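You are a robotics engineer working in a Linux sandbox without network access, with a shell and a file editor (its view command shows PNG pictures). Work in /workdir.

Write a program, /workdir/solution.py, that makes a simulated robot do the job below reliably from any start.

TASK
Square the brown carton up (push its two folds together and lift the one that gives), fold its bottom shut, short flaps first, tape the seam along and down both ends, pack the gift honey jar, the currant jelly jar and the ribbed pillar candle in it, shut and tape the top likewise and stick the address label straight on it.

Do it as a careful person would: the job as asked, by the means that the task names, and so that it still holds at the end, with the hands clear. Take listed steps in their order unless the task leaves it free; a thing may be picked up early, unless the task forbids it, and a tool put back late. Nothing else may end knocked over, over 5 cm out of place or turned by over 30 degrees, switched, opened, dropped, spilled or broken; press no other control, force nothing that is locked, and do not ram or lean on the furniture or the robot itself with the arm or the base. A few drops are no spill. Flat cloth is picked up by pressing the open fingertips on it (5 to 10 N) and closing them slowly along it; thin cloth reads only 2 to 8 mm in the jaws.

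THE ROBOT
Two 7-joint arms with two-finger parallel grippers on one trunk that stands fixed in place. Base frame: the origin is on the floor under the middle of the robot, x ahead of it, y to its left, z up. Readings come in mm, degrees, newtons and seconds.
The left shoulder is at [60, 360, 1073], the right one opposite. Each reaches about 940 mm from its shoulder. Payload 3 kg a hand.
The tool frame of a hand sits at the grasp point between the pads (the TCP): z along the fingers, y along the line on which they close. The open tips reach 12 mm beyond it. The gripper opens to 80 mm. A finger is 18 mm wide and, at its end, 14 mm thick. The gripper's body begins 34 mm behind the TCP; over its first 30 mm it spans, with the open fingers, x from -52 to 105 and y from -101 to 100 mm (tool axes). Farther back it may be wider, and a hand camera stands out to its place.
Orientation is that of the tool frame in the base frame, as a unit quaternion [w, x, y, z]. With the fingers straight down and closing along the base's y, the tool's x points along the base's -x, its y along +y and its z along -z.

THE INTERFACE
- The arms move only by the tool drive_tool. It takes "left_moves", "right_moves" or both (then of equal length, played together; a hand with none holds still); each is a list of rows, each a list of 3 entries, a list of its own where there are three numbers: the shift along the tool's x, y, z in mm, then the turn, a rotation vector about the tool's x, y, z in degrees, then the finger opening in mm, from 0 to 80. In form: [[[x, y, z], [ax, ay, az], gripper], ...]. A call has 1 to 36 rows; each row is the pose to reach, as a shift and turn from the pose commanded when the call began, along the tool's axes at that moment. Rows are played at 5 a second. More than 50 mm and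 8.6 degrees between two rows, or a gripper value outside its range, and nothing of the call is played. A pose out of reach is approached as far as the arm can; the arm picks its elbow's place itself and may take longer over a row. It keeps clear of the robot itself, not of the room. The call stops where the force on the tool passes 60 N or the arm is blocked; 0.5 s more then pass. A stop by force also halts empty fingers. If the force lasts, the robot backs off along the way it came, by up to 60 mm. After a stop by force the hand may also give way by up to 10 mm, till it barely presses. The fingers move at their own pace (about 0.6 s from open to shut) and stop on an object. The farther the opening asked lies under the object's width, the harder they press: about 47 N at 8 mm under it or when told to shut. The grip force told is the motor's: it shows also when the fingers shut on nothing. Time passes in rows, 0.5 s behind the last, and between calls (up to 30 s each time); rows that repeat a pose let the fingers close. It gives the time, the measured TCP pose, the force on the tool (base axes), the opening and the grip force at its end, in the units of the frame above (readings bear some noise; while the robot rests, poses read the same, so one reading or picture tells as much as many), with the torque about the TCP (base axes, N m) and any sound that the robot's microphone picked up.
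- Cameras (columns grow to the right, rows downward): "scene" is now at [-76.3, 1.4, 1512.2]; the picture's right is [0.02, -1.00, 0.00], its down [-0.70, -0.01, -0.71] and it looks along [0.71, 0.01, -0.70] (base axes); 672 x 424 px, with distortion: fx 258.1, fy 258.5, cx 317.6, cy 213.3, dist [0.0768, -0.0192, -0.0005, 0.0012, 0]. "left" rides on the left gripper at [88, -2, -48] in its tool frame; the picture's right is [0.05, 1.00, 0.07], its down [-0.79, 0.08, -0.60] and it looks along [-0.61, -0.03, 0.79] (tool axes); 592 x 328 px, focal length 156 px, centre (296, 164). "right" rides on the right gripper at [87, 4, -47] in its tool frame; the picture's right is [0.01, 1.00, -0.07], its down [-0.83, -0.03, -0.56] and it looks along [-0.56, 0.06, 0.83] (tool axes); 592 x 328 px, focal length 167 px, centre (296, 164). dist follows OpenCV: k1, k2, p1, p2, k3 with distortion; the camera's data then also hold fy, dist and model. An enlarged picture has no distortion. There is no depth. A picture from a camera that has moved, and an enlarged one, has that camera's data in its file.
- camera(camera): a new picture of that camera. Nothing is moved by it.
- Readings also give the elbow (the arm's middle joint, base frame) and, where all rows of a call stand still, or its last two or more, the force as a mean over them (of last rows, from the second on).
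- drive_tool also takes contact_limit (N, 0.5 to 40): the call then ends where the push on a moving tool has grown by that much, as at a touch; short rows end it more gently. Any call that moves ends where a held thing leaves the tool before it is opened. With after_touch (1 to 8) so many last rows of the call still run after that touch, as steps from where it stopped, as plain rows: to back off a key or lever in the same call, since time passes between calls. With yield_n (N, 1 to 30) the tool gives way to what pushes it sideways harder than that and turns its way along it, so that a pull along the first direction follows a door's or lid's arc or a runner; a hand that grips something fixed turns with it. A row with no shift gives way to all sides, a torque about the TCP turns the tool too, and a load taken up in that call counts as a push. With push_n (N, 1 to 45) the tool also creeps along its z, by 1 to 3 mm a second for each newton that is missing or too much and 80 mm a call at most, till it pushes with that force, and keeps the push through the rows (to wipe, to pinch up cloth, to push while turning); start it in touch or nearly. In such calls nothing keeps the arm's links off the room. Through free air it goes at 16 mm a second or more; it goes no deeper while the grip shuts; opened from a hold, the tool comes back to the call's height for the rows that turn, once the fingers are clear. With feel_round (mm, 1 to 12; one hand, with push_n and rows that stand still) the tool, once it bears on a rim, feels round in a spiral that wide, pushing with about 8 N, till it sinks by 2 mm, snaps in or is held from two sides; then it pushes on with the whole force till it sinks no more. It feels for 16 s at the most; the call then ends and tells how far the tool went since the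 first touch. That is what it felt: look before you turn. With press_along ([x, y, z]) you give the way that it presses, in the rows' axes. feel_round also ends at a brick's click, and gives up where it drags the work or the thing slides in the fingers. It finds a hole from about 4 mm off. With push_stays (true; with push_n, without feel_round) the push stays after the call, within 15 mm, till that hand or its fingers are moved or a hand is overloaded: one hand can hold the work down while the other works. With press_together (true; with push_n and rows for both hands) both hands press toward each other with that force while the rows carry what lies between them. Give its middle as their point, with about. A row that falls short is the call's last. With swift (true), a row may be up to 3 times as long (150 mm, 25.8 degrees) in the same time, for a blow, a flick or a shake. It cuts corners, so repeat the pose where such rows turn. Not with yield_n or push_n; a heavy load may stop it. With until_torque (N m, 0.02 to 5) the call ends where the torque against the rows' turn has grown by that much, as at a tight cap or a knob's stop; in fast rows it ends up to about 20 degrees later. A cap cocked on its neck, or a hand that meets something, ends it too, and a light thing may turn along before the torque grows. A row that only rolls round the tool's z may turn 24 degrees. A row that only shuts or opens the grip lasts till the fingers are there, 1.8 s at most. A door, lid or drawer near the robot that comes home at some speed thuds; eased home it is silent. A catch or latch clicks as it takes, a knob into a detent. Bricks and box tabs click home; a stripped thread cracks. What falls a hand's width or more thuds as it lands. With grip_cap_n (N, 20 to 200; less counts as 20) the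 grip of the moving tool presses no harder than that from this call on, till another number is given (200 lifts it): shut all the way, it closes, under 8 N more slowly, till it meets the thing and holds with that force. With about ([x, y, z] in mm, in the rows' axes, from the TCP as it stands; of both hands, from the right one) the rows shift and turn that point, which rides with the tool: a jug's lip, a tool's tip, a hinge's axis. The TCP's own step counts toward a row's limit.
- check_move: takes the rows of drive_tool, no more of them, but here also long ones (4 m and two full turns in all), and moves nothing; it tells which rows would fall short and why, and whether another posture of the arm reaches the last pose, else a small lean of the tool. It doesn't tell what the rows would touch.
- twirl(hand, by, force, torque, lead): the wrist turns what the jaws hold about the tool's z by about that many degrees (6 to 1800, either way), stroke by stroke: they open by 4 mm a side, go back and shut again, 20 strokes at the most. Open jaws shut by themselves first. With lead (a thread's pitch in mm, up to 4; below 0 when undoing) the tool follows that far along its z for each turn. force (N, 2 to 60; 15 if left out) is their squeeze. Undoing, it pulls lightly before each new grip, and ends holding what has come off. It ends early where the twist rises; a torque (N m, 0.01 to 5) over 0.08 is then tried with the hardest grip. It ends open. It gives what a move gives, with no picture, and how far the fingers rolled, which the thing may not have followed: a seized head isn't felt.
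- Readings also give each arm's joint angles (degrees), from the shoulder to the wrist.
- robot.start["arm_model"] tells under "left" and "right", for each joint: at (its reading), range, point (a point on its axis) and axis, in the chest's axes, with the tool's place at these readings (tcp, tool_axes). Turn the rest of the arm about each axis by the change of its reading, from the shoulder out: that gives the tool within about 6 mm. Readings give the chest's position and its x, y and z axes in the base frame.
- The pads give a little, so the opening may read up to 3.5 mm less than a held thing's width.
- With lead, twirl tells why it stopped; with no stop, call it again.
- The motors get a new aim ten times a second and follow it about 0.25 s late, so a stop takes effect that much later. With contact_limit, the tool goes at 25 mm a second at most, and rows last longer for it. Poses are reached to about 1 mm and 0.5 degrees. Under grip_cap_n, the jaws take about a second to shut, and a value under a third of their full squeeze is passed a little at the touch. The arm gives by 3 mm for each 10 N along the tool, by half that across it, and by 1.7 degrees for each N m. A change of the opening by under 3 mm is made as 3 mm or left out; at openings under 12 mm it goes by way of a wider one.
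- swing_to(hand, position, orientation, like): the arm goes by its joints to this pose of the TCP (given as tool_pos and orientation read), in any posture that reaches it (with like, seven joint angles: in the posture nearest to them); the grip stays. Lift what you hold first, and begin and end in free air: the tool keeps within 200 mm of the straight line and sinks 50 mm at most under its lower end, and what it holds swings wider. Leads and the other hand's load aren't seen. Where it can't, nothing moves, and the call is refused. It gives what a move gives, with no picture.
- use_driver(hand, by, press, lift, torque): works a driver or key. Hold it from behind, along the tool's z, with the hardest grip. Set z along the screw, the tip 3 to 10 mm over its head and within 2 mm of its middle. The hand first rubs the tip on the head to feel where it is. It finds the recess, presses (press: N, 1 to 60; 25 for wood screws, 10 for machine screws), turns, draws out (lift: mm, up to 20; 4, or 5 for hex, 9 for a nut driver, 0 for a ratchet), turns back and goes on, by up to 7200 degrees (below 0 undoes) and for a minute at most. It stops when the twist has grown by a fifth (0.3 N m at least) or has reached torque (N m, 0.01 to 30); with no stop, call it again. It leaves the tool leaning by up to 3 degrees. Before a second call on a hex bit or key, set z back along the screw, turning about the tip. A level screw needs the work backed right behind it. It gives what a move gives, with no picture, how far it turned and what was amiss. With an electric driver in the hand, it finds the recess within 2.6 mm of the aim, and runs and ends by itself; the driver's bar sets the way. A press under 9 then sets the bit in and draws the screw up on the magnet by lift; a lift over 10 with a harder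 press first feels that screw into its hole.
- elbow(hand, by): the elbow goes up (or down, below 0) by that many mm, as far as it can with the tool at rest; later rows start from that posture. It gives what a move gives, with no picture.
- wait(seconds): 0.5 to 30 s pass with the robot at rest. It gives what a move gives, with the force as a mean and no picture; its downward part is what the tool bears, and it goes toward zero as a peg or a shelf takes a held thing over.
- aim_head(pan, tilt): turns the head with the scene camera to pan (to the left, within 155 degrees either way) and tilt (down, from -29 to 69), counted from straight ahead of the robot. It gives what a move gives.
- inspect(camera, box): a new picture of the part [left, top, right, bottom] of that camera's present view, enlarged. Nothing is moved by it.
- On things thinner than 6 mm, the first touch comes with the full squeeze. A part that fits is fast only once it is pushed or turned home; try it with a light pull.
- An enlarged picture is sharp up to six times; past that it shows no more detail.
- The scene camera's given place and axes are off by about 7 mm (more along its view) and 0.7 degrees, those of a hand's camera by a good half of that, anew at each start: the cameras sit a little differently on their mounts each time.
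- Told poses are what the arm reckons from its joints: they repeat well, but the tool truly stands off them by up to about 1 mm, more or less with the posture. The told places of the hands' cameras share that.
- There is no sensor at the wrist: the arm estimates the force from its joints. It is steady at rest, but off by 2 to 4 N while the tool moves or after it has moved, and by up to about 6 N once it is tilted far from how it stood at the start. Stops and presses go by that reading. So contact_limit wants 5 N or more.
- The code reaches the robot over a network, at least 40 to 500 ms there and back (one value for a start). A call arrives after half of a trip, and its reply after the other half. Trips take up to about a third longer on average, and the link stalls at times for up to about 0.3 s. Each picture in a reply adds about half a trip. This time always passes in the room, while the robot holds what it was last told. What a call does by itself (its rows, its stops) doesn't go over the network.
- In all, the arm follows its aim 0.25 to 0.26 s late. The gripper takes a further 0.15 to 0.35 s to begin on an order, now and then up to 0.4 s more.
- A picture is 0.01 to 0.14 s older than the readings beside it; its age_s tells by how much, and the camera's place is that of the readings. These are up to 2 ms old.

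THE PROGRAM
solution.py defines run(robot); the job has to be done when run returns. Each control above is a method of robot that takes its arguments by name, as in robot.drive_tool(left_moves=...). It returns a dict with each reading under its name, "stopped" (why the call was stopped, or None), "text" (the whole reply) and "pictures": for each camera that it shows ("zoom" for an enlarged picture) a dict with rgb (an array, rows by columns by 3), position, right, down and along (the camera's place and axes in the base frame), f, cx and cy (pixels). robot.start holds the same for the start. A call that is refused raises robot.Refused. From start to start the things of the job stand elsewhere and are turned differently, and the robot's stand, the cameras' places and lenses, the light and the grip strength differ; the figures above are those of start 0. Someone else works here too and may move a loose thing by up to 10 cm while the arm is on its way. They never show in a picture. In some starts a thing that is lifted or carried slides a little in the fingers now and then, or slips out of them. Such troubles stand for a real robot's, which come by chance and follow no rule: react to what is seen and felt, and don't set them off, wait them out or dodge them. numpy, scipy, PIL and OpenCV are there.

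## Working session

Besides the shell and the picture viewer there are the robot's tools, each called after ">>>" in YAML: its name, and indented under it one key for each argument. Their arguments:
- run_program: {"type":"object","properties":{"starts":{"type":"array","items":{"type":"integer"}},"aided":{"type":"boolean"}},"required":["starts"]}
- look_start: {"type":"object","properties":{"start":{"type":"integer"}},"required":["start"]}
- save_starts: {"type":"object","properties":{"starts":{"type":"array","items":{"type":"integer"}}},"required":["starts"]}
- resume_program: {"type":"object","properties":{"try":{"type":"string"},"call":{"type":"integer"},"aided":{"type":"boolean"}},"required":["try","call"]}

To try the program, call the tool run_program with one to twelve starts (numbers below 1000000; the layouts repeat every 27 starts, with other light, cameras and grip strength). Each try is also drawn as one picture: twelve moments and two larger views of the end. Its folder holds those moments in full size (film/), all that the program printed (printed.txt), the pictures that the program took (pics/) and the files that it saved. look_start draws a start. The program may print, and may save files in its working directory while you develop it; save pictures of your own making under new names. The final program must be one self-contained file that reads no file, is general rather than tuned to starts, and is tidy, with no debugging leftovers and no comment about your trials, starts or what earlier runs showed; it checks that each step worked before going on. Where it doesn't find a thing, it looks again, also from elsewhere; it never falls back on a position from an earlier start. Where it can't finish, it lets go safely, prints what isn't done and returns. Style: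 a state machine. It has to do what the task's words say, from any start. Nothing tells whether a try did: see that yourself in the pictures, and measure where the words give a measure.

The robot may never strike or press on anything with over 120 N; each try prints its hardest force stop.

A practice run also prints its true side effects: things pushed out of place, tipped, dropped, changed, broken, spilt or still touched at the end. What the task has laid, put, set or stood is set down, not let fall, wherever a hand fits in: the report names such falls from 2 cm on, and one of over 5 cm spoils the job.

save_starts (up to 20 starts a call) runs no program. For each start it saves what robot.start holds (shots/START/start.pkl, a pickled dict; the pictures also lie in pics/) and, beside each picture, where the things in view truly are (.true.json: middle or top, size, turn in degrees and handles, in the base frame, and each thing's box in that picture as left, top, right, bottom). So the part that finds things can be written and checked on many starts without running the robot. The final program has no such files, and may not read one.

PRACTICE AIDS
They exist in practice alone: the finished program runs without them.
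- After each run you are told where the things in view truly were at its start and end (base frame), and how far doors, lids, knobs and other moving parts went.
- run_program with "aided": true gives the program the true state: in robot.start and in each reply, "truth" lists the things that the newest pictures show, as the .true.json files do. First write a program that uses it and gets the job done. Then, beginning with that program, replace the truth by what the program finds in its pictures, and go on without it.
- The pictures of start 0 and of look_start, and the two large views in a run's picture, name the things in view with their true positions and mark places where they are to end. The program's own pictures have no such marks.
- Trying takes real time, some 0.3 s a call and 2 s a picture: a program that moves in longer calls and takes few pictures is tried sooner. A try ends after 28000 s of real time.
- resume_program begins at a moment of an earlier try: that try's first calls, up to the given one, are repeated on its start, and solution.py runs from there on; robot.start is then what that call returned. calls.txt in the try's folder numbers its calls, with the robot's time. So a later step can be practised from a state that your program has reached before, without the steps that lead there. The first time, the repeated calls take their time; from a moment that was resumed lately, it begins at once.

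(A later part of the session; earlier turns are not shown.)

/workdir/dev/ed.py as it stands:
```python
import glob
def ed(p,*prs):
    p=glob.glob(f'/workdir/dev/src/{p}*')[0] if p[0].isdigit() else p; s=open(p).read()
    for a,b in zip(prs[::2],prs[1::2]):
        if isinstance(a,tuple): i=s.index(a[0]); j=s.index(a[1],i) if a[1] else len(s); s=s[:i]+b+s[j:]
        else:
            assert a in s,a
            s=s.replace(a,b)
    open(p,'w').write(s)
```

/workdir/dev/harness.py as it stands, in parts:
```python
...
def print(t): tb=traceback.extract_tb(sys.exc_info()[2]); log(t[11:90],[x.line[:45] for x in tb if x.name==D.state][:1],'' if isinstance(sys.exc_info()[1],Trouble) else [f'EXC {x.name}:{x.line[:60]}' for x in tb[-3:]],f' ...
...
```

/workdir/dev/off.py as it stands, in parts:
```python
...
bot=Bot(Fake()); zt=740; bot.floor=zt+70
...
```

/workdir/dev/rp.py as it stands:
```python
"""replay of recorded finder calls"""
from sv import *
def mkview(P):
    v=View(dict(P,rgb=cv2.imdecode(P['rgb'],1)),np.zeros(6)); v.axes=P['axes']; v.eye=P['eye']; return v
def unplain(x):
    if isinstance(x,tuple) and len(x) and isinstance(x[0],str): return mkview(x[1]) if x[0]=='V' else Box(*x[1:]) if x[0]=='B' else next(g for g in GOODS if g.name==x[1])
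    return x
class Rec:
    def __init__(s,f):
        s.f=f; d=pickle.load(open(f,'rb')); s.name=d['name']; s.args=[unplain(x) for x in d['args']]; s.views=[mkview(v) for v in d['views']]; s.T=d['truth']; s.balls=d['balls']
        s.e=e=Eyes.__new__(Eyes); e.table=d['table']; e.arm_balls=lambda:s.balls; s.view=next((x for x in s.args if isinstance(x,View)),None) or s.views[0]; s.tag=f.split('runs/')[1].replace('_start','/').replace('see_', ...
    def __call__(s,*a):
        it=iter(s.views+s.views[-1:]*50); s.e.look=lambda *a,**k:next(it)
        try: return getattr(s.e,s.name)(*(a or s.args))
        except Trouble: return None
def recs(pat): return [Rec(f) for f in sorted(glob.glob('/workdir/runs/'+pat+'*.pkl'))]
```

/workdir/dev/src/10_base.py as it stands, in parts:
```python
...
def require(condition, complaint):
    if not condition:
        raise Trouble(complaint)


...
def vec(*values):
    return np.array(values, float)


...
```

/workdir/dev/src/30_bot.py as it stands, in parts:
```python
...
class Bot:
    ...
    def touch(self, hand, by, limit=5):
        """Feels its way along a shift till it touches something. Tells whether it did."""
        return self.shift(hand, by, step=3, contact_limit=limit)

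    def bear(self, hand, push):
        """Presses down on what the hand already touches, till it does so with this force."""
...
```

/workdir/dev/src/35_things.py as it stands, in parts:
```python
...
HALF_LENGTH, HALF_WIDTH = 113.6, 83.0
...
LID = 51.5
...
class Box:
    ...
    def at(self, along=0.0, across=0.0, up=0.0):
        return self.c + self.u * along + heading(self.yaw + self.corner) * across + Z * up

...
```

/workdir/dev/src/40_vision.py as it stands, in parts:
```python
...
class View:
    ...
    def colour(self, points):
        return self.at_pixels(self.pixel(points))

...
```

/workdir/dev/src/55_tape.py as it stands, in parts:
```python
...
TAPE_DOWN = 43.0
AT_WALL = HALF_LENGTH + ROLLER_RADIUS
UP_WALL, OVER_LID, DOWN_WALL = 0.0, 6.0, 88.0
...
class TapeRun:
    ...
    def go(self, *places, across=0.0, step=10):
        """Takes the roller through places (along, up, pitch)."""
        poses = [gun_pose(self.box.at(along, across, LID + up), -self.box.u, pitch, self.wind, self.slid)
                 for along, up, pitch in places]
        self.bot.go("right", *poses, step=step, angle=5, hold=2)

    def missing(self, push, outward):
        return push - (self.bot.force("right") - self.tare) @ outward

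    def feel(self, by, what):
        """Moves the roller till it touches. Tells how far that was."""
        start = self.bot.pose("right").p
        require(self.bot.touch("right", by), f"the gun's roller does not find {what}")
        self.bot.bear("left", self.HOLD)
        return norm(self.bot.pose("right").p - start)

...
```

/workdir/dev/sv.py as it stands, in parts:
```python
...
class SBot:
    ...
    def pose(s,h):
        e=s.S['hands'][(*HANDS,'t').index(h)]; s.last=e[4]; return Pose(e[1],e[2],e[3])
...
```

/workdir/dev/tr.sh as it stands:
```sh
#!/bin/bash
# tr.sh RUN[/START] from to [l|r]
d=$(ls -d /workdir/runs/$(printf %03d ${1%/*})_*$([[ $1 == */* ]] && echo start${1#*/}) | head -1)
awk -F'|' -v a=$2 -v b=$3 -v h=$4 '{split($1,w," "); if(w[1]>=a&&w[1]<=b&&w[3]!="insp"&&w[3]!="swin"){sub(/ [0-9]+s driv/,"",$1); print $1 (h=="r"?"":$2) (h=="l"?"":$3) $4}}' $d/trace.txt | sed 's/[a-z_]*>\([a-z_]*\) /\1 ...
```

View /tmp/m.png

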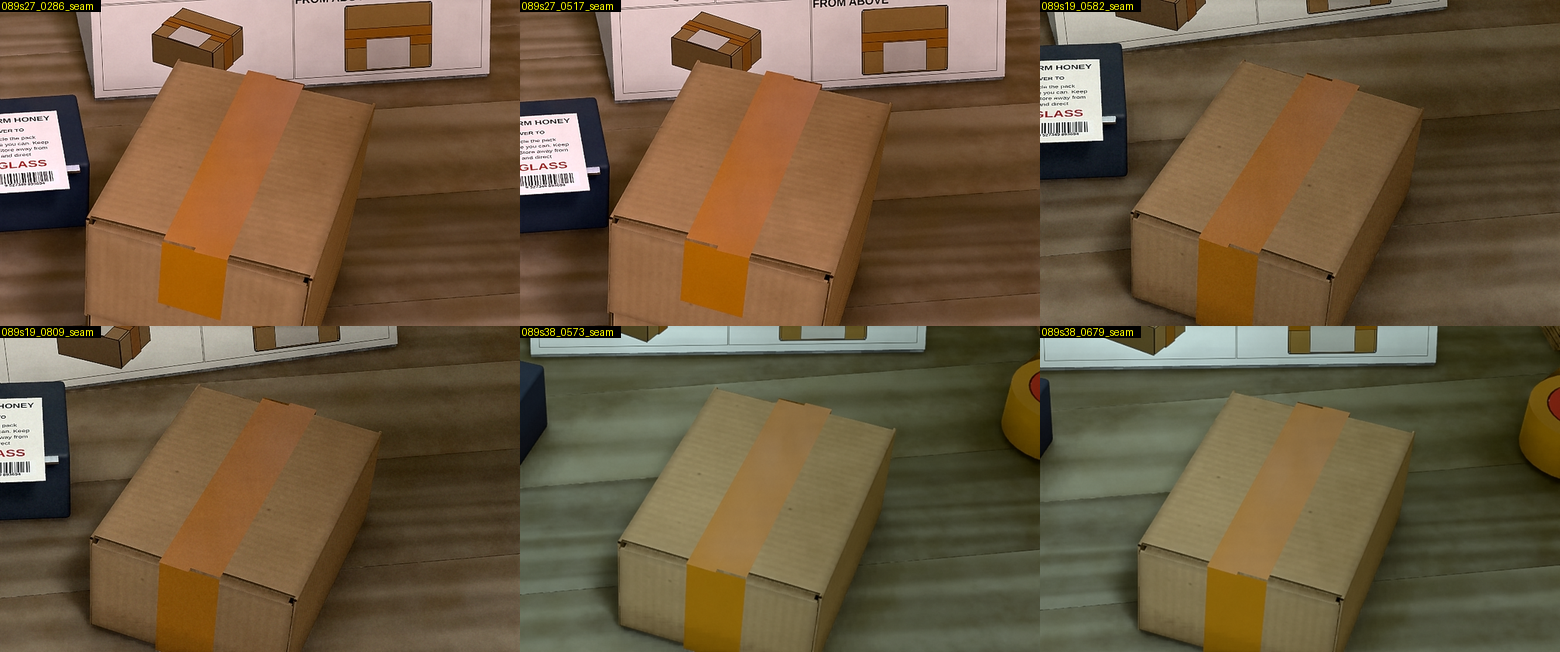

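```bash
cd /workdir/dev && cat > t9.py <<'EOF'
import rp,sys
from sv import *
np.set_printoptions(precision=2,suppress=True,linewidth=200)
for kind in ('seam','end_is'):
  out=[]
  for r in rp.recs('08[679]_*/see_*_'+kind):
    box=r.args[0]; view=r.view
    spots=[(along, LID) for along in range(-100, 101, 10)] if kind=='seam' else [(r.args[1] * HALF_LENGTH, LID - down) for down in range(12, 29, 2)]
    def col(across): return view.colour(np.array([box.at(along, across, up) for along, up in spots]))
    o=[]
    for w in (vec(1,0,-1),vec(1,-1,0)):
        d=np.minimum(col(-5)@w,col(5)@w)-(col(-52)+col(52))@w/2; o.append(np.percentile(d,12))
    out.append((round(o[1],2),round(o[0],2),r.tag[1:12]+(str(r.args[1]) if kind!='seam' else '')))
  print(kind,' '.join(f'{a}/{b}:{c}' if a<0.16 or b<0.3 else f'{a}/{b}' for a,b,c in sorted(out)))
EOF
python t9.py | sed 's/0\./\./g'
```

```text
seam -.07/-.26:87/11/0298_ -.07/-.23:87/13/0336_ -.07/-.23:89/33/0362_ -.07/-.2:86/3/0324_s -.07/-.15:86/1/0318_s -.06/-.37:89/15/0296_ -.06/-.35:89/18/0263_ -.06/-.3:87/2/0315_s -.06/-.25:89/36/0307_ -.06/-.25:89/37/0328_ -.06/-.22:87/10/0294_ -.06/-.22:89/30/0377_ -.06/-.21:87/3/0303_s -.06/-.18:87/4/0454_s -.06/-.18:87/6/0333_s -.06/-.17:86/14/0285_ -.05/-.35:87/7/0319_s -.05/-.26:89/16/0340_ -.05/-.18:89/19/0355_ -.04/-.32:87/9/0268_s -.04/-.27:86/17/0317_ -.04/-.23:89/38/0324_ .12/.13:89/27/0517_ .12/.14:89/27/0286_ .12/.14:89/27/0402_ .12/.16:89/19/0695_ .12/.18:89/19/0809_ .12/.19:89/38/0573_ .12/.19:89/38/0679_ .12/.21:86/0/0303_s .12/.21:89/38/0295_ .12/.23:86/0/0283_s .13/.18:87/10/0265_ .13/.18:89/19/0582_ .13/.28:89/30/0608_ .13/.37:89/37/0300_ .13/.39:87/11/0269_ .13/.4:89/37/0589_ .14/.27:87/4/0426_s .14/.35:87/6/0576_s .14/.36:86/0/0258_s .14/.37:89/30/0349_ .14/.41:87/13/0308_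 .14/.43:87/9/0239_s .14/.47:89/16/0312_ .14/.52:86/17/0586_ .14/.59:86/17/0289_ .15/.26:86/1/0554_s .15/.26:89/19/0327_ .15/.4:87/6/0305_s .15/.43:87/3/0275_s .15/.44:86/3/0295_s .15/.44:87/7/0291_s .15/.44:89/16/0638_ .15/.51:86/14/0256_ .15/.55:89/33/0334_ .16/.31 .16/.46 .16/.47 .16/.51 .17/.5 .17/.51 .17/.52 .17/.55 .17/.55 .18/.53 .18/.56 .18/.63
end_is -.0/-.0:89/18/0530_-1 .1/1.11:89/37/0594_1 .11/.99:86/17/0591_1 .11/1.15:89/37/0305_1 .12/.73:87/13/0313_1 .12/.94:89/30/0613_1 .12/1.03:89/15/0552_1 .12/1.16:86/14/0592_1 .12/1.24:86/17/0294_1 .13/.65:89/15/0265_1 .13/.72:89/30/0354_1 .13/.92:87/6/0581_e1 .13/.93:86/14/0261_1 .13/1.02:89/16/0317_1 .13/1.06:87/11/0274_1 .13/1.06:89/33/0339_1 .13/1.09:87/7/0296_e1 .13/1.16:89/18/0240_1 .14/.75:86/3/0300_e1 .14/1.1:86/0/0263_e1 .14/1.17:89/18/0653_1 .14/1.37:87/7/0540_e1 .14/1.42:87/9/0244_e1 .15/.83:87/3/0280_e1 .15/1.11:89/38/0300_1 .15/1.24:89/16/0643_1 .15/1.37:89/38/0684_1 .15/1.53:87/11/0270_-1 .16/.89 .16/.9 .16/.91 .16/1.26 .16/1.29 .16/1.42 .16/1.6 .16/1.65 .16/1.76 .16/1.81 .17/.67 .17/.77 .17/1.19 .17/2.03 .17/2.19 .17/2.2 .18/.91 .18/1.45 .18/1.68 .18/1.88 .18/2.08 .18/2.14 .19/1.27 .19/1.32 .19/1.34 .19/1.45 .19/1.71 .19/2.15 .2/1.31 .2/1.67 .2/1.69 .21/1.61 .21/1.84 .21/1.85 .21/1.89 .22/1.24 .22/1.31 .22/1.68 .23/1.84 .23/2.09 .23/2.15 .24/1.1 .25/1.12
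```

```bash
cd /workdir/dev && ./tr.sh 89/18 488 517 r | cut -c1-130;  ./tr.sh 89/38 658 666 r | cut -c1-130; ./tr.sh 89/38 545 559 r | cut -c1-130
```

```text
488 roll_to r* 717,-182,1036 F-1,-1,7 T0.6,0.1,-0.2 g22.0/40 heard: rip
489 roll_to r* 690,-166,1036 F-3,-1,7 T0.7,-0.1,-0.5 g22.0/41 heard: rip
490 roll_to r* 661,-149,1036 F-2,0,6 T0.6,0,-0.4 g22.0/41 heard: rip
491 roll_to r* 632,-132,1036 F-1,0,8 T0.6,0.1,-0.3 g22.0/41 heard: rip
492 roll_to r* 604,-116,1036 F-2,0,9 T0.5,0.1,-0.4 g22.0/41 heard: rip
493 descend r* 574,-98,1041 F-3,1,-4 T0.6,0.2,-0.4 g22.0/42 heard: rip
494 descend r* 399,6,874 F-3,1,-3 T0.6,0.5,-0.5 g22.0/41 
495 descend r* 399,6,874 F-3,1,-3 T0.6,0.5,-0.5 g22.0/41 
496 tape>descend>touch r* 407,2,874 F-6,0,-4 T0.6,0.4,-0.4 g22.0/40 heard: rip TOUCH
497 tape>descend>bear r 407,2,874 F-6,0,-4 T0.6,0.5,-0.3 g22.0/41 
498 tape>descend>bear r 407,2,874 F-5,-1,-4 T0.6,0.4,-0.4 g22.0/41 
499 tape>descend>bear r 407,2,874 F-5,-1,-4 T0.6,0.4,-0.4 g22.0/41 
500 tape>descend>bear r 407,1,874 F-5,-1,-4 T0.6,0.4,-0.4 g22.0/42 
501 descend r* 408,0,876 F-5,2,-2 T0.5,0.2,-0.4 g22.0/42 heard: rip
502 descend r* 408,-1,876 F-6,4,-2 T0.6,0,-0.4 g22.0/41 
503 descend r* 408,0,866 F-12,5,4 T0.1,-0.6,-0.5 g22.3/40 
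504 descend r* 408,0,854 F-13,6,4 T0,-0.8,-0.5 g23.4/41 
505 descend r* 407,0,843 F-12,6,4 T-0.1,-0.8,-0.3 g24.5/41 
506 cut r* 415,-5,879 F-16,6,5 T0.1,-0.7,-0.3 g25.2/41 
507 cut r* 427,-12,914 F-22,10,11 T0.1,-0.8,-0.5 g25.6/41 
508 cut r* 443,-20,939 F-23,11,18 T0.1,-0.8,-0.5 g25.6/41 
509 cut r* 457,-28,958 F-28,12,28 T0,-1.1,-0.8 g25.6/41 
510 cut r* 466,-32,969 F-30,12,35 T-0.1,-1.2,-0.8 g25.6/41 
511 cut r* 476,-38,978 F-30,10,45 T-0.5,-1.4,-0.8 g25.2/41 
512 cut r* 495,-52,972 F-2,1,-4 T0.7,0.3,-0.5 g22.0/41 
513 cut r* 511,-62,977 F-3,2,-5 T0.5,0.3,-0.5 g22.0/41 
514 cut r* 528,-72,980 F-3,1,-4 T0.5,0.3,-0.4 g22.0/41 
515 cut r* 514,-64,980 F-3,1,-5 T0.7,0.2,-0.4 g22.0/41 
516 tape back r* 599,-552,975 F0,2,-2 T-0.2,0.2,-0.1 g22.0/42 heard: snap
517 tape back r* 765,-506,920 F0,2,-3 T-0.4,0.1,-0.1 g22.0/41 
658 roll_to r* 711,-172,1026 F4,2,11 T0.2,0,0.1 g22.0/60 heard: rip
659 roll_to r* 681,-158,1026 F6,2,12 T0.3,0.1,0.3 g22.0/59 heard: rip
660 roll_to r* 652,-143,1026 F6,2,9 T0,0,0.3 g22.0/59 heard: rip
661 roll_to r* 621,-128,1024 F1,4,3 T0.3,0.6,0.2 g22.0/59 heard: rip
662 descend r* 591,-113,1031 F4,2,-3 T0,0.1,0.2 g22.0/59 
663 descend r* 410,-24,865 F2,2,-2 T0.2,0.2,0.1 g22.0/59 
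664 tape>descend>touch r* 436,-36,864 F-1,4,-2 T0,0.3,0.1 g22.0/59 
665 1504s wait back_off r 436,-36,865 F-1,4,-2 T0,0.2,0.1 g22.0/59 
666 put_back r* 625,-353,1079 F3,3,-2 T0.2,0.2,0 g22.0/59 heard: snap
545 tape>descend>touch r* 421,-18,865 F3,3,-3 T0.3,0.3,0.2 g22.0/59 heard: rip TOUCH
546 tape>descend>bear r 420,-18,865 F3,3,-3 T0.3,0.3,0.2 g22.0/59 
547 tape>descend>bear r 420,-18,866 F3,3,-3 T0.3,0.3,0.2 g22.0/59 
548 tape>descend>bear r 420,-18,866 F3,3,-3 T0.3,0.3,0.1 g22.0/59 
549 descend r* 421,-19,867 F2,2,-3 T0.3,0.3,0.1 g22.0/59 
550 descend r* 422,-20,868 F2,2,-3 T0.2,0.2,0.1 g22.0/59 
551 descend r* 422,-20,855 F-1,5,-2 T0.3,0.4,0.1 g22.0/60 
552 descend r* 424,-20,844 F-2,5,-2 T0.1,0.4,0.1 g22.0/60 heard: rip
553 descend r* 424,-20,832 F-1,5,-1 T0.1,0.5,0.2 g22.0/59 
554 cut r* 435,-27,867 F-1,5,-4 T0.6,0.5,0.1 g22.0/59 heard: rip
555 cut r* 453,-37,900 F-1,5,-4 T0.5,0.7,0.2 g22.0/59 
556 cut r* 473,-47,924 F-2,5,-4 T0.4,0.8,0 g22.0/59 
557 cut r* 491,-56,940 F-1,4,-3 T0.5,0.8,-0.1 g22.0/59 
558 cut r* 503,-62,948 F-2,5,-2 T0.4,1.0,0.2 g22.0/59 heard: snap
559 cut r* 467,-44,949 F4,3,-3 T0.2,0.2,0.2 g22.0/58 
```

```bash
cd /workdir/dev && sed -n '/=fold_long@458/,/=make_room/p' ../runs/089_start38/log.txt | cut -c1-110 | grep -v plan; ./tr.sh 89/38 597 657 r | grep -v bear | cut -c1-110;  ./tr.sh 89/38 494 544 r | grep -v bear | cut -c1-110
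```

```text
=fold_long@458
   upri 682,-156,-28,92 [90,90,90,90] tilt 90 e -1,0,0,-0 [0,0,1,1] fit 0.45
=find_gun@481
=fetch_gun@483
=tape@492
 [558] cut:3 r 503,-62,948 F-2,5,-2 g22 heard: snap
=find_gun@568
=check_tape@570
   upri 696,-163,-27,92 [nan,nan,nan,nan] tilt 90 e -0,-0,0,-0 [90,90,93,93] fit 0.39
check_tape: the seam is not taped all along ['require(eyes.is_shut(self.box) and eyes.seam_']  @573
=find_carton@575
   upri 696,-163,-27,92 [nan,nan,nan,nan] tilt 90 e -1,-0,0,1 [105,98,89,96] fit 0.33
   upri 696,-163,-27,92 [nan,nan,nan,nan] tilt 90 e -3,1,0,-1 [90,90,89,89] fit 0.37
=hold_shut@578
=find_gun@584
=fetch_gun@586
=tape@595
tape: the gun's roller does not find the near wall ['run.descend()']  @664
 [666] put_back:7 r 625,-353,1079 F3,3,-2 g22 heard: snap
=find_gun@674
=check_tape@676
   upri 711,-175,-27,92 [nan,nan,nan,nan] tilt 90 e -1,0,0,-1 [90,91,94,93] fit 0.39
=make_room@686
598 tape true up r* 697,-288,959 F1,-2,-2 T-0.4,0.3,0.2 g22.0/60 
599 tape rise r* 700,-302,1057 F3,2,-3 T0.1,0.1,0 g22.0/59 
600 land r* 726,-246,1057 F3,2,-2 T-0.1,0,0 g22.0/58 
601 tape>land>touch r* 727,-246,1026 F2,4,0 T0.1,0.2,0.1 g22.0/59 TOUCH
605 tape>land>touch r* 727,-246,1026 F4,3,2 T0,-0.1,0.2 g22.0/59 TOUCH
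610 tape>land>touch r* 727,-246,1026 F4,2,1 T0.1,0.2,0.1 g22.0/58 TOUCH
614 tape>land>touch r* 727,-246,1026 F4,3,2 T0.1,0.1,0.1 g22.0/60 TOUCH
618 climb r* 726,-247,1052 F4,3,-4 T0.1,0.1,0.2 g22.0/59 
619 climb r* 850,-240,966 F3,2,-3 T0.2,-0.1,0.3 g22.0/59 
620 climb r* 844,-240,966 F7,1,-2 T0,-0.4,0.1 g22.0/60 heard: rip
621 climb r* 839,-238,967 F12,-2,-2 T-0.5,-1.3,0.3 g22.6/59 
622 climb r* 839,-237,981 F11,-1,-4 T-0.6,-1.3,0.3 g22.6/59 heard: rip
623 climb r* 839,-237,996 F11,-2,-3 T-0.6,-1.2,0.3 g22.6/59 heard: rip
624 climb r* 839,-238,996 F12,-1,-3 T-0.6,-1.3,0.3 g22.6/59 
625 climb r* 839,-238,1010 F10,-2,-2 T-0.6,-1.2,0.2 g22.6/59 
626 climb r* 841,-236,1039 F3,2,-3 T0.3,0,0.1 g22.0/59 
627 land r* 793,-212,1051 F4,2,-2 T0,0.1,0.3 g22.0/58 
628 tape>land>touch r* 793,-213,1026 F4,2,1 T0.1,0.1,0.3 g22.0/60 heard: rip TOUCH
633 tape>land>touch r* 793,-213,1026 F4,2,1 T0.2,0.1,0.2 g22.0/60 TOUCH
637 tape>land>touch r* 794,-213,1026 F3,2,1 T0.2,0.1,0.1 g22.0/59 TOUCH
642 tape>land>touch r* 794,-212,1026 F4,3,0 T0.1,0.1,0.2 g22.0/59 TOUCH
647 roll_to r* 793,-213,1026 F3,2,6 T0.2,0.4,0.3 g22.0/59 
648 roll_to r* 793,-213,1026 F3,2,6 T0.2,0.3,0.2 g22.0/59 
649 roll_to r* 770,-201,1026 F5,1,7 T0.3,0,0.1 g22.0/59 heard: rip
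650 tape change r 770,-201,1026 F4,2,8 T0.2,0.3,0.2 g22.0/59 heard: rip
651 tape change r 770,-201,1026 F4,2,9 T0.2,0.3,0.2 g22.0/58 
655 roll_to r* 769,-201,1026 F5,2,8 T0.2,0.2,0.2 g22.0/59 
656 roll_to r* 770,-201,1026 F4,2,10 T0.2,0.3,0.2 g22.0/59 
657 roll_to r* 741,-187,1026 F6,1,10 T0.1,0,0.3 g22.0/59 heard: rip
495 tape true up r* 682,-281,959 F3,1,-2 T-0.1,0.2,0.2 g22.0/59 
496 tape rise r* 685,-296,1057 F3,2,-4 T0.2,-0.1,0.2 g22.0/59 
497 land r* 712,-241,1057 F3,2,-3 T0.1,-0.1,0.2 g22.0/60 
498 tape>land>touch r* 713,-241,1028 F3,2,3 T0,0.3,0.2 g22.0/60 TOUCH
502 climb r* 713,-241,1054 F3,3,-2 T0.1,0.1,0.1 g22.0/59 
503 climb r* 837,-239,968 F4,2,-3 T0.3,0,0.2 g22.0/59 
504 climb r* 831,-236,968 F5,2,-3 T0.1,-0.1,0.2 g22.0/60 
505 climb r* 825,-234,969 F10,0,-3 T-0.3,-1.0,0.3 g22.0/59 heard: rip
506 climb r* 825,-234,983 F9,-1,-3 T-0.3,-1.0,0.2 g22.0/59 heard: rip
507 climb r* 826,-234,998 F8,0,-3 T-0.2,-0.8,0.1 g22.0/59 heard: rip
508 climb r* 826,-235,998 F10,-1,-4 T-0.6,-1.2,0.1 g22.0/59 
509 climb r* 825,-234,1015 F8,-1,2 T-0.4,-0.6,0.2 g22.0/59 heard: rip
510 climb r* 828,-234,1042 F3,2,-3 T0.1,0,0.1 g22.0/59 
511 land r* 781,-209,1054 F4,0,-1 T-0.1,0.2,0.3 g22.0/59 
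512 tape>land>touch r* 781,-209,1027 F4,2,3 T0,0.1,0.4 g22.0/59 TOUCH
516 tape>land>touch r* 781,-209,1027 F4,2,2 T0.1,0.2,0.2 g22.0/59 TOUCH
520 tape>land>touch r* 781,-209,1027 F4,2,2 T0.1,0.1,0.3 g22.0/58 TOUCH
524 tape>land>touch r* 781,-209,1027 F4,2,1 T0.1,0,0.3 g22.0/58 heard: rip TOUCH
528 roll_to r* 780,-208,1027 F5,2,4 T0.2,0.1,0.3 g22.0/59 
529 roll_to r* 781,-209,1027 F4,2,6 T0.1,0.2,0.3 g22.0/59 
530 roll_to r* 758,-197,1027 F6,2,8 T0.1,-0.1,0.2 g22.0/59 heard: rip
531 tape change r 758,-196,1027 F3,2,10 T0.1,0.3,0.3 g22.0/59 
532 tape change r 758,-196,1027 F3,2,10 T0.1,0.3,0.3 g22.0/59 
536 roll_to r* 758,-196,1027 F4,2,9 T0.1,0.1,0.3 g22.0/59 
537 roll_to r* 758,-196,1027 F4,2,9 T0.1,0.1,0.3 g22.0/59 
538 roll_to r* 729,-181,1027 F6,1,10 T0.1,0.1,0.3 g22.0/59 heard: rip
539 roll_to r* 700,-166,1027 F5,1,9 T0.2,0.1,0.4 g22.0/59 heard: rip
540 roll_to r* 672,-150,1027 F6,1,12 T0.1,-0.1,0.2 g22.0/58 heard: rip
541 roll_to r* 642,-135,1027 F5,1,11 T0.1,0,0.2 g22.0/59 heard: rip
542 roll_to r* 613,-120,1027 F4,1,10 T0,0,0 g22.0/59 heard: rip
543 descend r* 582,-103,1032 F4,2,-2 T0.1,0,0.1 g22.0/59 
544 descend r* 403,-9,866 F3,3,-2 T-0.1,0.3,0.2 g22.0/59 
```

```bash
cd /workdir/dev && ./tr.sh 89/38 594 666 l | awk '{print $1,$2,$(NF-4),$(NF-3),$(NF-2),$(NF-1),$NF}' | sed 's/tape>//; s/heard: rip//' | cut -c1-60 | awk 'NR%2==1' | head -40; grep -n "def fork_pose" -A8 src/50_scripts.py
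```

```text
594 fetch_gun l 615,-124,842 F0,-1,13 T0.1,-0.1,0 g37.7/0
596 bear l* 615,-125,842 F-1,-1,19 T0.2,0,0.1 g37.7/0
598 tape l 616,-125,842 F-1,1,24 T0.2,0,0.2 g37.7/0
600 land l 616,-125,842 F-1,0,24 T0.2,0,0.2 g37.7/0
602 land>bear l* 617,-126,842 F-2,0,10 T0.1,-0.1,0 g37.7/0
604 land>bear l* 618,-127,842 F-3,2,23 T0.2,0.1,-0.1 g37.7/0
606 land>bear l* 618,-127,842 F-2,1,12 T0.2,0,-0.1 g37.7/0
608 land>bear l* 620,-128,842 F-2,2,23 T0.2,0.1,-0.1 g37.7/0
610 land>touch 620,-128,842 F0,0,3 T0.2,0,-0.1 g37.7/0 TOUCH
612 land>bear l* 621,-130,842 F-2,2,20 T0.1,0.1,-0.1 g37.7/0
614 land>touch 621,-130,842 F-1,0,4 T0.1,0,-0.1 g37.7/0 TOUC
616 land>bear l* 623,-131,842 F-1,1,20 T0.2,0.2,-0.1 g37.7/0
618 climb l 624,-132,842 F-1,0,24 T0.3,0.2,-0.1 g37.7/0
620 climb F-1,0,24 T0.3,0.1,-0.1 g37.7/0 
622 climb F-4,1,25 T0.4,0.2,-0.1 g37.7/0 
624 climb l 623,-132,842 F-4,1,25 T0.4,0.2,-0.1 g37.7/0
626 climb l 623,-132,842 F-2,0,24 T0.4,0.2,-0.1 g37.7/0
628 land>touch T0.1,-0.1,-0.1 g37.7/0  TOUCH
630 land>bear l* 624,-134,842 F-3,1,20 T0.2,0,0 g37.7/0
632 land>bear l* 625,-134,842 F-2,0,26 T0.3,0,-0.1 g37.7/0
634 land>bear l* 626,-135,842 F-3,1,15 T0.1,0,-0.1 g37.7/0
636 land>bear l* 627,-136,842 F-4,2,23 T0.1,0.1,-0.1 g37.7/0
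638 land>bear l* 628,-136,842 F-2,0,12 T0.1,0,-0.2 g37.7/0
640 land>bear l* 628,-137,842 F-4,2,23 T0.1,0,-0.2 g37.7/0
642 land>touch 629,-137,842 F-2,0,4 T0,-0.2,-0.2 g37.7/0 TOU
644 land>bear l* 630,-138,842 F-4,2,20 T0.1,-0.1,-0.1 g37.7/
646 land>bear l* 631,-139,842 F-3,2,26 T0.1,0,-0.1 g37.7/0
648 roll_to l 631,-139,842 F-3,2,26 T0.1,-0.1,-0.1 g37.7/0
650 tape F1,0,1 T-0.1,0.1,0 g49.6/0 
652 bear l* 698,-105,844 F-2,-1,11 T0.2,0.1,0 g49.9/2
654 bear l* 698,-105,844 F-4,1,24 T0.3,0.2,-0.1 g49.9/2
656 roll_to l 698,-105,844 F-4,0,24 T0.4,0.2,-0.1 g49.9/2
658 roll_to F-4,0,24 T0.3,0.2,-0.1 g49.9/2 
660 roll_to F-4,1,25 T0.3,0.3,-0.1 g49.9/2 
662 descend l 700,-105,844 F-2,0,24 T0.3,0.2,-0.1 g49.9/2
664 descend>touch l 700,-105,844 F0,-2,23 T0.3,0.2,0 g49.9/1
666 put_back F-1,-1,24 T0.3,0.2,-0.1 g49.6/0 heard: snap
180:def fork_pose(box, angle, gap, lift=0.0):
181-    """The left hand with one finger on the left long flap; at 90 degrees the other holds the right one."""
182-    point = box.on_flap(LEFT, angle, 62, aside=-85) - box.v * gap / 2
183-    return Pose.touching(point, axes(leaning(-box.u, 8), x=-box.u), (0, 0, FINGER_END), gap).up(lift + 1.2)
184-
185-
186-def long_flaps_script(box, flaps, sides, pitch):
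187-    """Folds the long flaps over the short ones, which the right hand keeps down, since creases spring back.
188-
```

```bash
cd /workdir/dev && cat > e1.py <<'EOF'
from ed import ed
ed('55', '''        """Moves the roller till it touches. Tells how far that was."""
        start = self.bot.pose("right").p
        require(self.bot.touch("right", by), f"the gun's roller does not find {what}")
        self.bot.bear("left", self.HOLD)
''', '''        """Moves the roller till it touches, and renews the left hand's push, which a stop ends. Tells how far it went."""
        start, holding = self.bot.pose("right").p, self.bot.aim["left"]
        require(self.bot.touch("right", by), f"the gun's roller does not find {what}")
        self.bot.go("left", holding, step=3, hold=2)
        self.bot.bear("left", self.HOLD)
''',
'''            depth += self.feel(-Z * (60 - depth), "the lid")
            if self.missing(2.5, Z) < 0:
''','''            farther = self.feel(-Z * (60 - depth), "the lid")
            depth += farther
            if farther < 1.5 or self.missing(2.5, Z) < 0:
''',
'''(-AT_WALL - 14, -8, DOWN_WALL), (-AT_WALL - 11, -8, DOWN_WALL))''','''(-AT_WALL - 16, -16, DOWN_WALL), (-AT_WALL - 11, -16, DOWN_WALL))''',
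'''(-8, *np.linspace(-8, -TAPE_DOWN, 4))''','''(-16, *np.linspace(-16, -TAPE_DOWN, 4))''')
ed('40','''spots])) @ vec(1, 0, -1)''','''spots])) @ vec(3, -2, -1)''',''' / 2 + 0.2).mean() > 0.85''',''' / 2 + 0.18).mean() > 0.85''')
EOF
python e1.py; head -8 ../runs/089_start31/log.txt | cut -c1-150; ls ../runs/089_start31/pics | tail -8; cat pv.py | head -30; cat sv.py | head -30
```

```text
=prepare@0
   cal scene 12 12 -0.0,-0.2,0.2,-9.0,-5.7,-2.1
   cal left 1 1 0.0,0.0,0.0,1.4,-0.9,2.7
   cal right 2 2 -0.0,-0.3,-1.2,1.7,-2.4,2.7
=feel_table@16
   plan 0/1 margin -29
feel_table: the arms cannot reach the work ['bot.both(bot.begin([{"down": rights([over.up(']  @17
=feel_table@19
025_zoom.json
025_zoom.png
029_zoom.json
029_zoom.png
033_scene.json
033_scene.png
034_zoom.json
034_zoom.png
#!/usr/bin/env python3
"""pv.py [-c cols] [-w w] globs-of-see-pickles -> /tmp/m.png (last view of each)"""
import sys,glob,pickle,cv2,os,subprocess
a=sys.argv[1:]; o=[]
while a[0][0]=='-': o+=a[:2]; a=a[2:]
fs=[]
for g in a:
    for f in sorted(glob.glob('/workdir/runs/'+g+'*.pkl')):
        d=pickle.load(open(f,'rb')); v=(d['views'] or [x[1] for x in d['args'] if isinstance(x,tuple) and x[0]=='V'])[-1]
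        n='/tmp/'+f.split('/')[-2].replace('_start','s')+'_'+os.path.basename(f)[4:13]+'.png'; cv2.imwrite(n,cv2.imdecode(v['rgb'],1)[...,::-1]); fs.append(n)
subprocess.run(['python','/workdir/dev/mont.py',*o,*fs],stdout=subprocess.DEVNULL)
"""offline eyes on survey.pkl"""
from off import *
import off,os
class SBot:
    def __init__(s,f):
        s.S=S=pickle.load(open(f,'rb')); n=int(f.split('start')[-1].split('/')[0]); s.n=n; s.T=S['truth']
        s.now={'pictures':{k:S['scene'] for k in('scene','left','right')}}; s.arms=bot.arms; s.mode=None
    def joints(s,h): return vec(-15,-34,0,117,0,97,-15)
    def pose(s,h):
        e=s.S['hands'][(*HANDS,'t').index(h)]; s.last=e[4]; return Pose(e[1],e[2],e[3])
    def call(s,name,camera,box):
        if s.mode=='hand': return {'pictures':{'zoom':s.last}}
        P=s.S['scene']; k=672/(box[2]-box[0]); Q=dict(P,f=P['f']*k,cx=(P['cx']-box[0])*k,cy=(P['cy']-box[1])*k); out=np.zeros((424,672,3),np.uint8)
        for t in [P]+s.S['tiles']:
            r=Q['f']/t['f']; M=np.array([[r,0,Q['cx']-.5-r*(t['cx']-.5)],[0,r,Q['cy']-.5-r*(t['cy']-.5)]]); im=cv2.GaussianBlur(t['rgb'],(0,0),.45/r) if r<.8 else t['rgb']
            cv2.warpAffine(im,M,(672,424),out,borderMode=cv2.BORDER_TRANSPARENT)
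        Q['rgb']=out; s.pic=Q; return {'pictures':{'zoom':Q}}
def eyes_of(f):
    b=SBot(f); e=Eyes(b); b.mode='hand'; b.agree=e.calibrate('scene',sum((e.sight_fingers('scene',h) for h in(*HANDS,'t')),[])); b.mode=None; e.table=b.S['hands'][2][1][2]-12-13.2; return b,e
FILES=sorted(glob.glob('/workdir/runs/*/survey.pkl'),key=lambda f:int(f.split('start')[-1].split('/')[0])%27)
def draw(view,parts=None,pts=None,balls=np.zeros((0,4))):
    im=view.picture['rgb'].copy()
    if parts is not None:
        pts=np.einsum("mek,skx->esmx",EDGE_MARKS,parts).reshape(2,-1,3)[0]; pts=pts[~hidden(pts,view.eye,parts,balls)]
    for u,v in view.pixel(np.array(pts)): cv2.circle(im,(int(u*8),int(v*8)),8,(0,255,255),-1,cv2.LINE_AA,3)
    return im
def show(ims,c=2,w=672):
    ims=[cv2.resize(i,(w,w*424//672),interpolation=cv2.INTER_AREA) for i in ims]; ims+=[ims[0]*0]*(-len(ims)%c)
    cv2.imwrite('/tmp/m.png',np.vstack([np.hstack(ims[i:i+c]) for i in range(0,len(ims),c)])[:,:,::-1])
np.set_printoptions(precision=1)
```

```bash
cd /workdir/dev && ls ../runs/089_start31/pics | tr '\n' ' '; cat ../runs/089_start31/pics/025_zoom.json; python mont.py -c 2 -w 672 ../runs/089_start31/pics/025_zoom.png ../runs/089_start31/pics/033_scene.png; sed -n 1,75p src/40_vision.py
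```

```text
000_left.json 000_left.png 000_right.json 000_right.png 000_scene.json 000_scene.png 005_zoom.json 005_zoom.png 006_zoom.json 006_zoom.png 008_zoom.json 008_zoom.png 009_zoom.json 009_zoom.png 012_zoom.json 012_zoom.png 013_zoom.json 013_zoom.png 014_zoom.json 014_zoom.png 016_zoom.json 016_zoom.png 021_zoom.json 021_zoom.png 025_zoom.json 025_zoom.png 029_zoom.json 029_zoom.png 033_scene.json 033_scene.png 034_zoom.json 034_zoom.png {"position": [-75.8, -2.2, 1513.3], "right": [-0.0255, -0.9997, 0.0], "down": [-0.6903, 0.0176, -0.7233], "along": [0.7231, -0.0185, -0.6905], "f": 423.3, "cx": 268.1, "cy": 196.5, "age_s": 0.036}/workdir/runs/089_start33 (1344, 424) ['025_zoom.png', '033_scene.png']


# ---------------------------------------------------------------- pictures

class View:
    """An enlarged picture, with its camera's place put right by a mount error (turn and shift in its own axes)."""

    def __init__(self, picture, mount):
        told = np.column_stack([picture["right"], picture["down"], picture["along"]])
        self.picture, self.size = picture, vec(*picture["rgb"].shape[1::-1])
        self.axes = told @ Rotation.from_rotvec(mount[:3], degrees=True).as_matrix()
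        self.eye = vec(*picture["position"]) + told @ mount[3:]
        self.focal, self.centre = picture["f"], vec(picture["cx"] - 0.5, picture["cy"] - 0.5)

    @cached_property
    def logs(self):
        """Logarithms of the colours: their differences do not depend on the light."""
        return np.log(cv2.GaussianBlur(np.float32(self.picture["rgb"]), (0, 0), 0.7) + 10)

    @cached_property
    def edges(self):
        """For each of twelve directions of a line, how near each pixel lies to an edge that runs that way."""
        def slope(angle):
            return np.linalg.norm(right * cos(angle) + down * sin(angle), axis=2, keepdims=True)

        down, right = np.gradient(cv2.GaussianBlur(self.logs, (0, 0), 0.8), axis=(0, 1))
        edges = [contrast(np.maximum(slope(angle + 90) - 3 * slope(angle), 0), 0, 0.03) for angle in range(0, 180, 15)]
        return ndimage.gaussian_filter(ndimage.maximum_filter(ndimage.uniform_filter(edges, (1, 3, 3)), (1, 5, 5)),
                                       (0, 1.5, 1.5))

    def pixel(self, points):
        seen = (points - self.eye) @ self.axes
        return seen[..., :2] / np.maximum(seen[..., 2:], 1) * self.focal + self.centre

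    def shows(self, points):
        pixels = self.pixel(points)
        return ((pixels > 1) & (pixels < self.size - 2)).all(-1)

    def at_pixels(self, pixels):
        where = [pixels[..., 1], pixels[..., 0]]
        return np.stack([ndimage.map_coordinates(self.logs[..., i], where, order=1, mode="nearest") for i in range(3)], -1)

    def colour(self, points):
        return self.at_pixels(self.pixel(points))

    def onto(self, points, height):
        """Moves points along their lines of sight to this height."""
        sight = points - self.eye
        return self.eye + sight * (height - self.eye[2]) / sight[..., 2:]


def grid(middle, half, step):
    """Level points around a middle, as an array of rows (x) by columns (y)."""
    x, y = (np.arange(-h, h + step / 2, step) for h in np.broadcast_to(half, 2))
    return middle + x[:, None, None] * X + y[None, :, None] * Y


def ring(angles):
    return np.array([heading(angle) for angle in angles])


def contrast(a, b, faint=0.08):
    """How clearly two colours differ, from 0 to 1."""
    step = np.linalg.norm(a - b, axis=-1) ** 2
    return step / (step + faint ** 2)


def hue(colour):
    """From 0 for red to 1 for yellow; not a number where the colour is pale."""
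    r, g, b = np.moveaxis(np.exp(colour), -1, 0)
    return (g - b) / np.where(r > 1.9 * np.minimum(g, b), np.maximum(r - b, 1), np.nan)


def is_red(colour):
    return hue(colour) < 0.3
```

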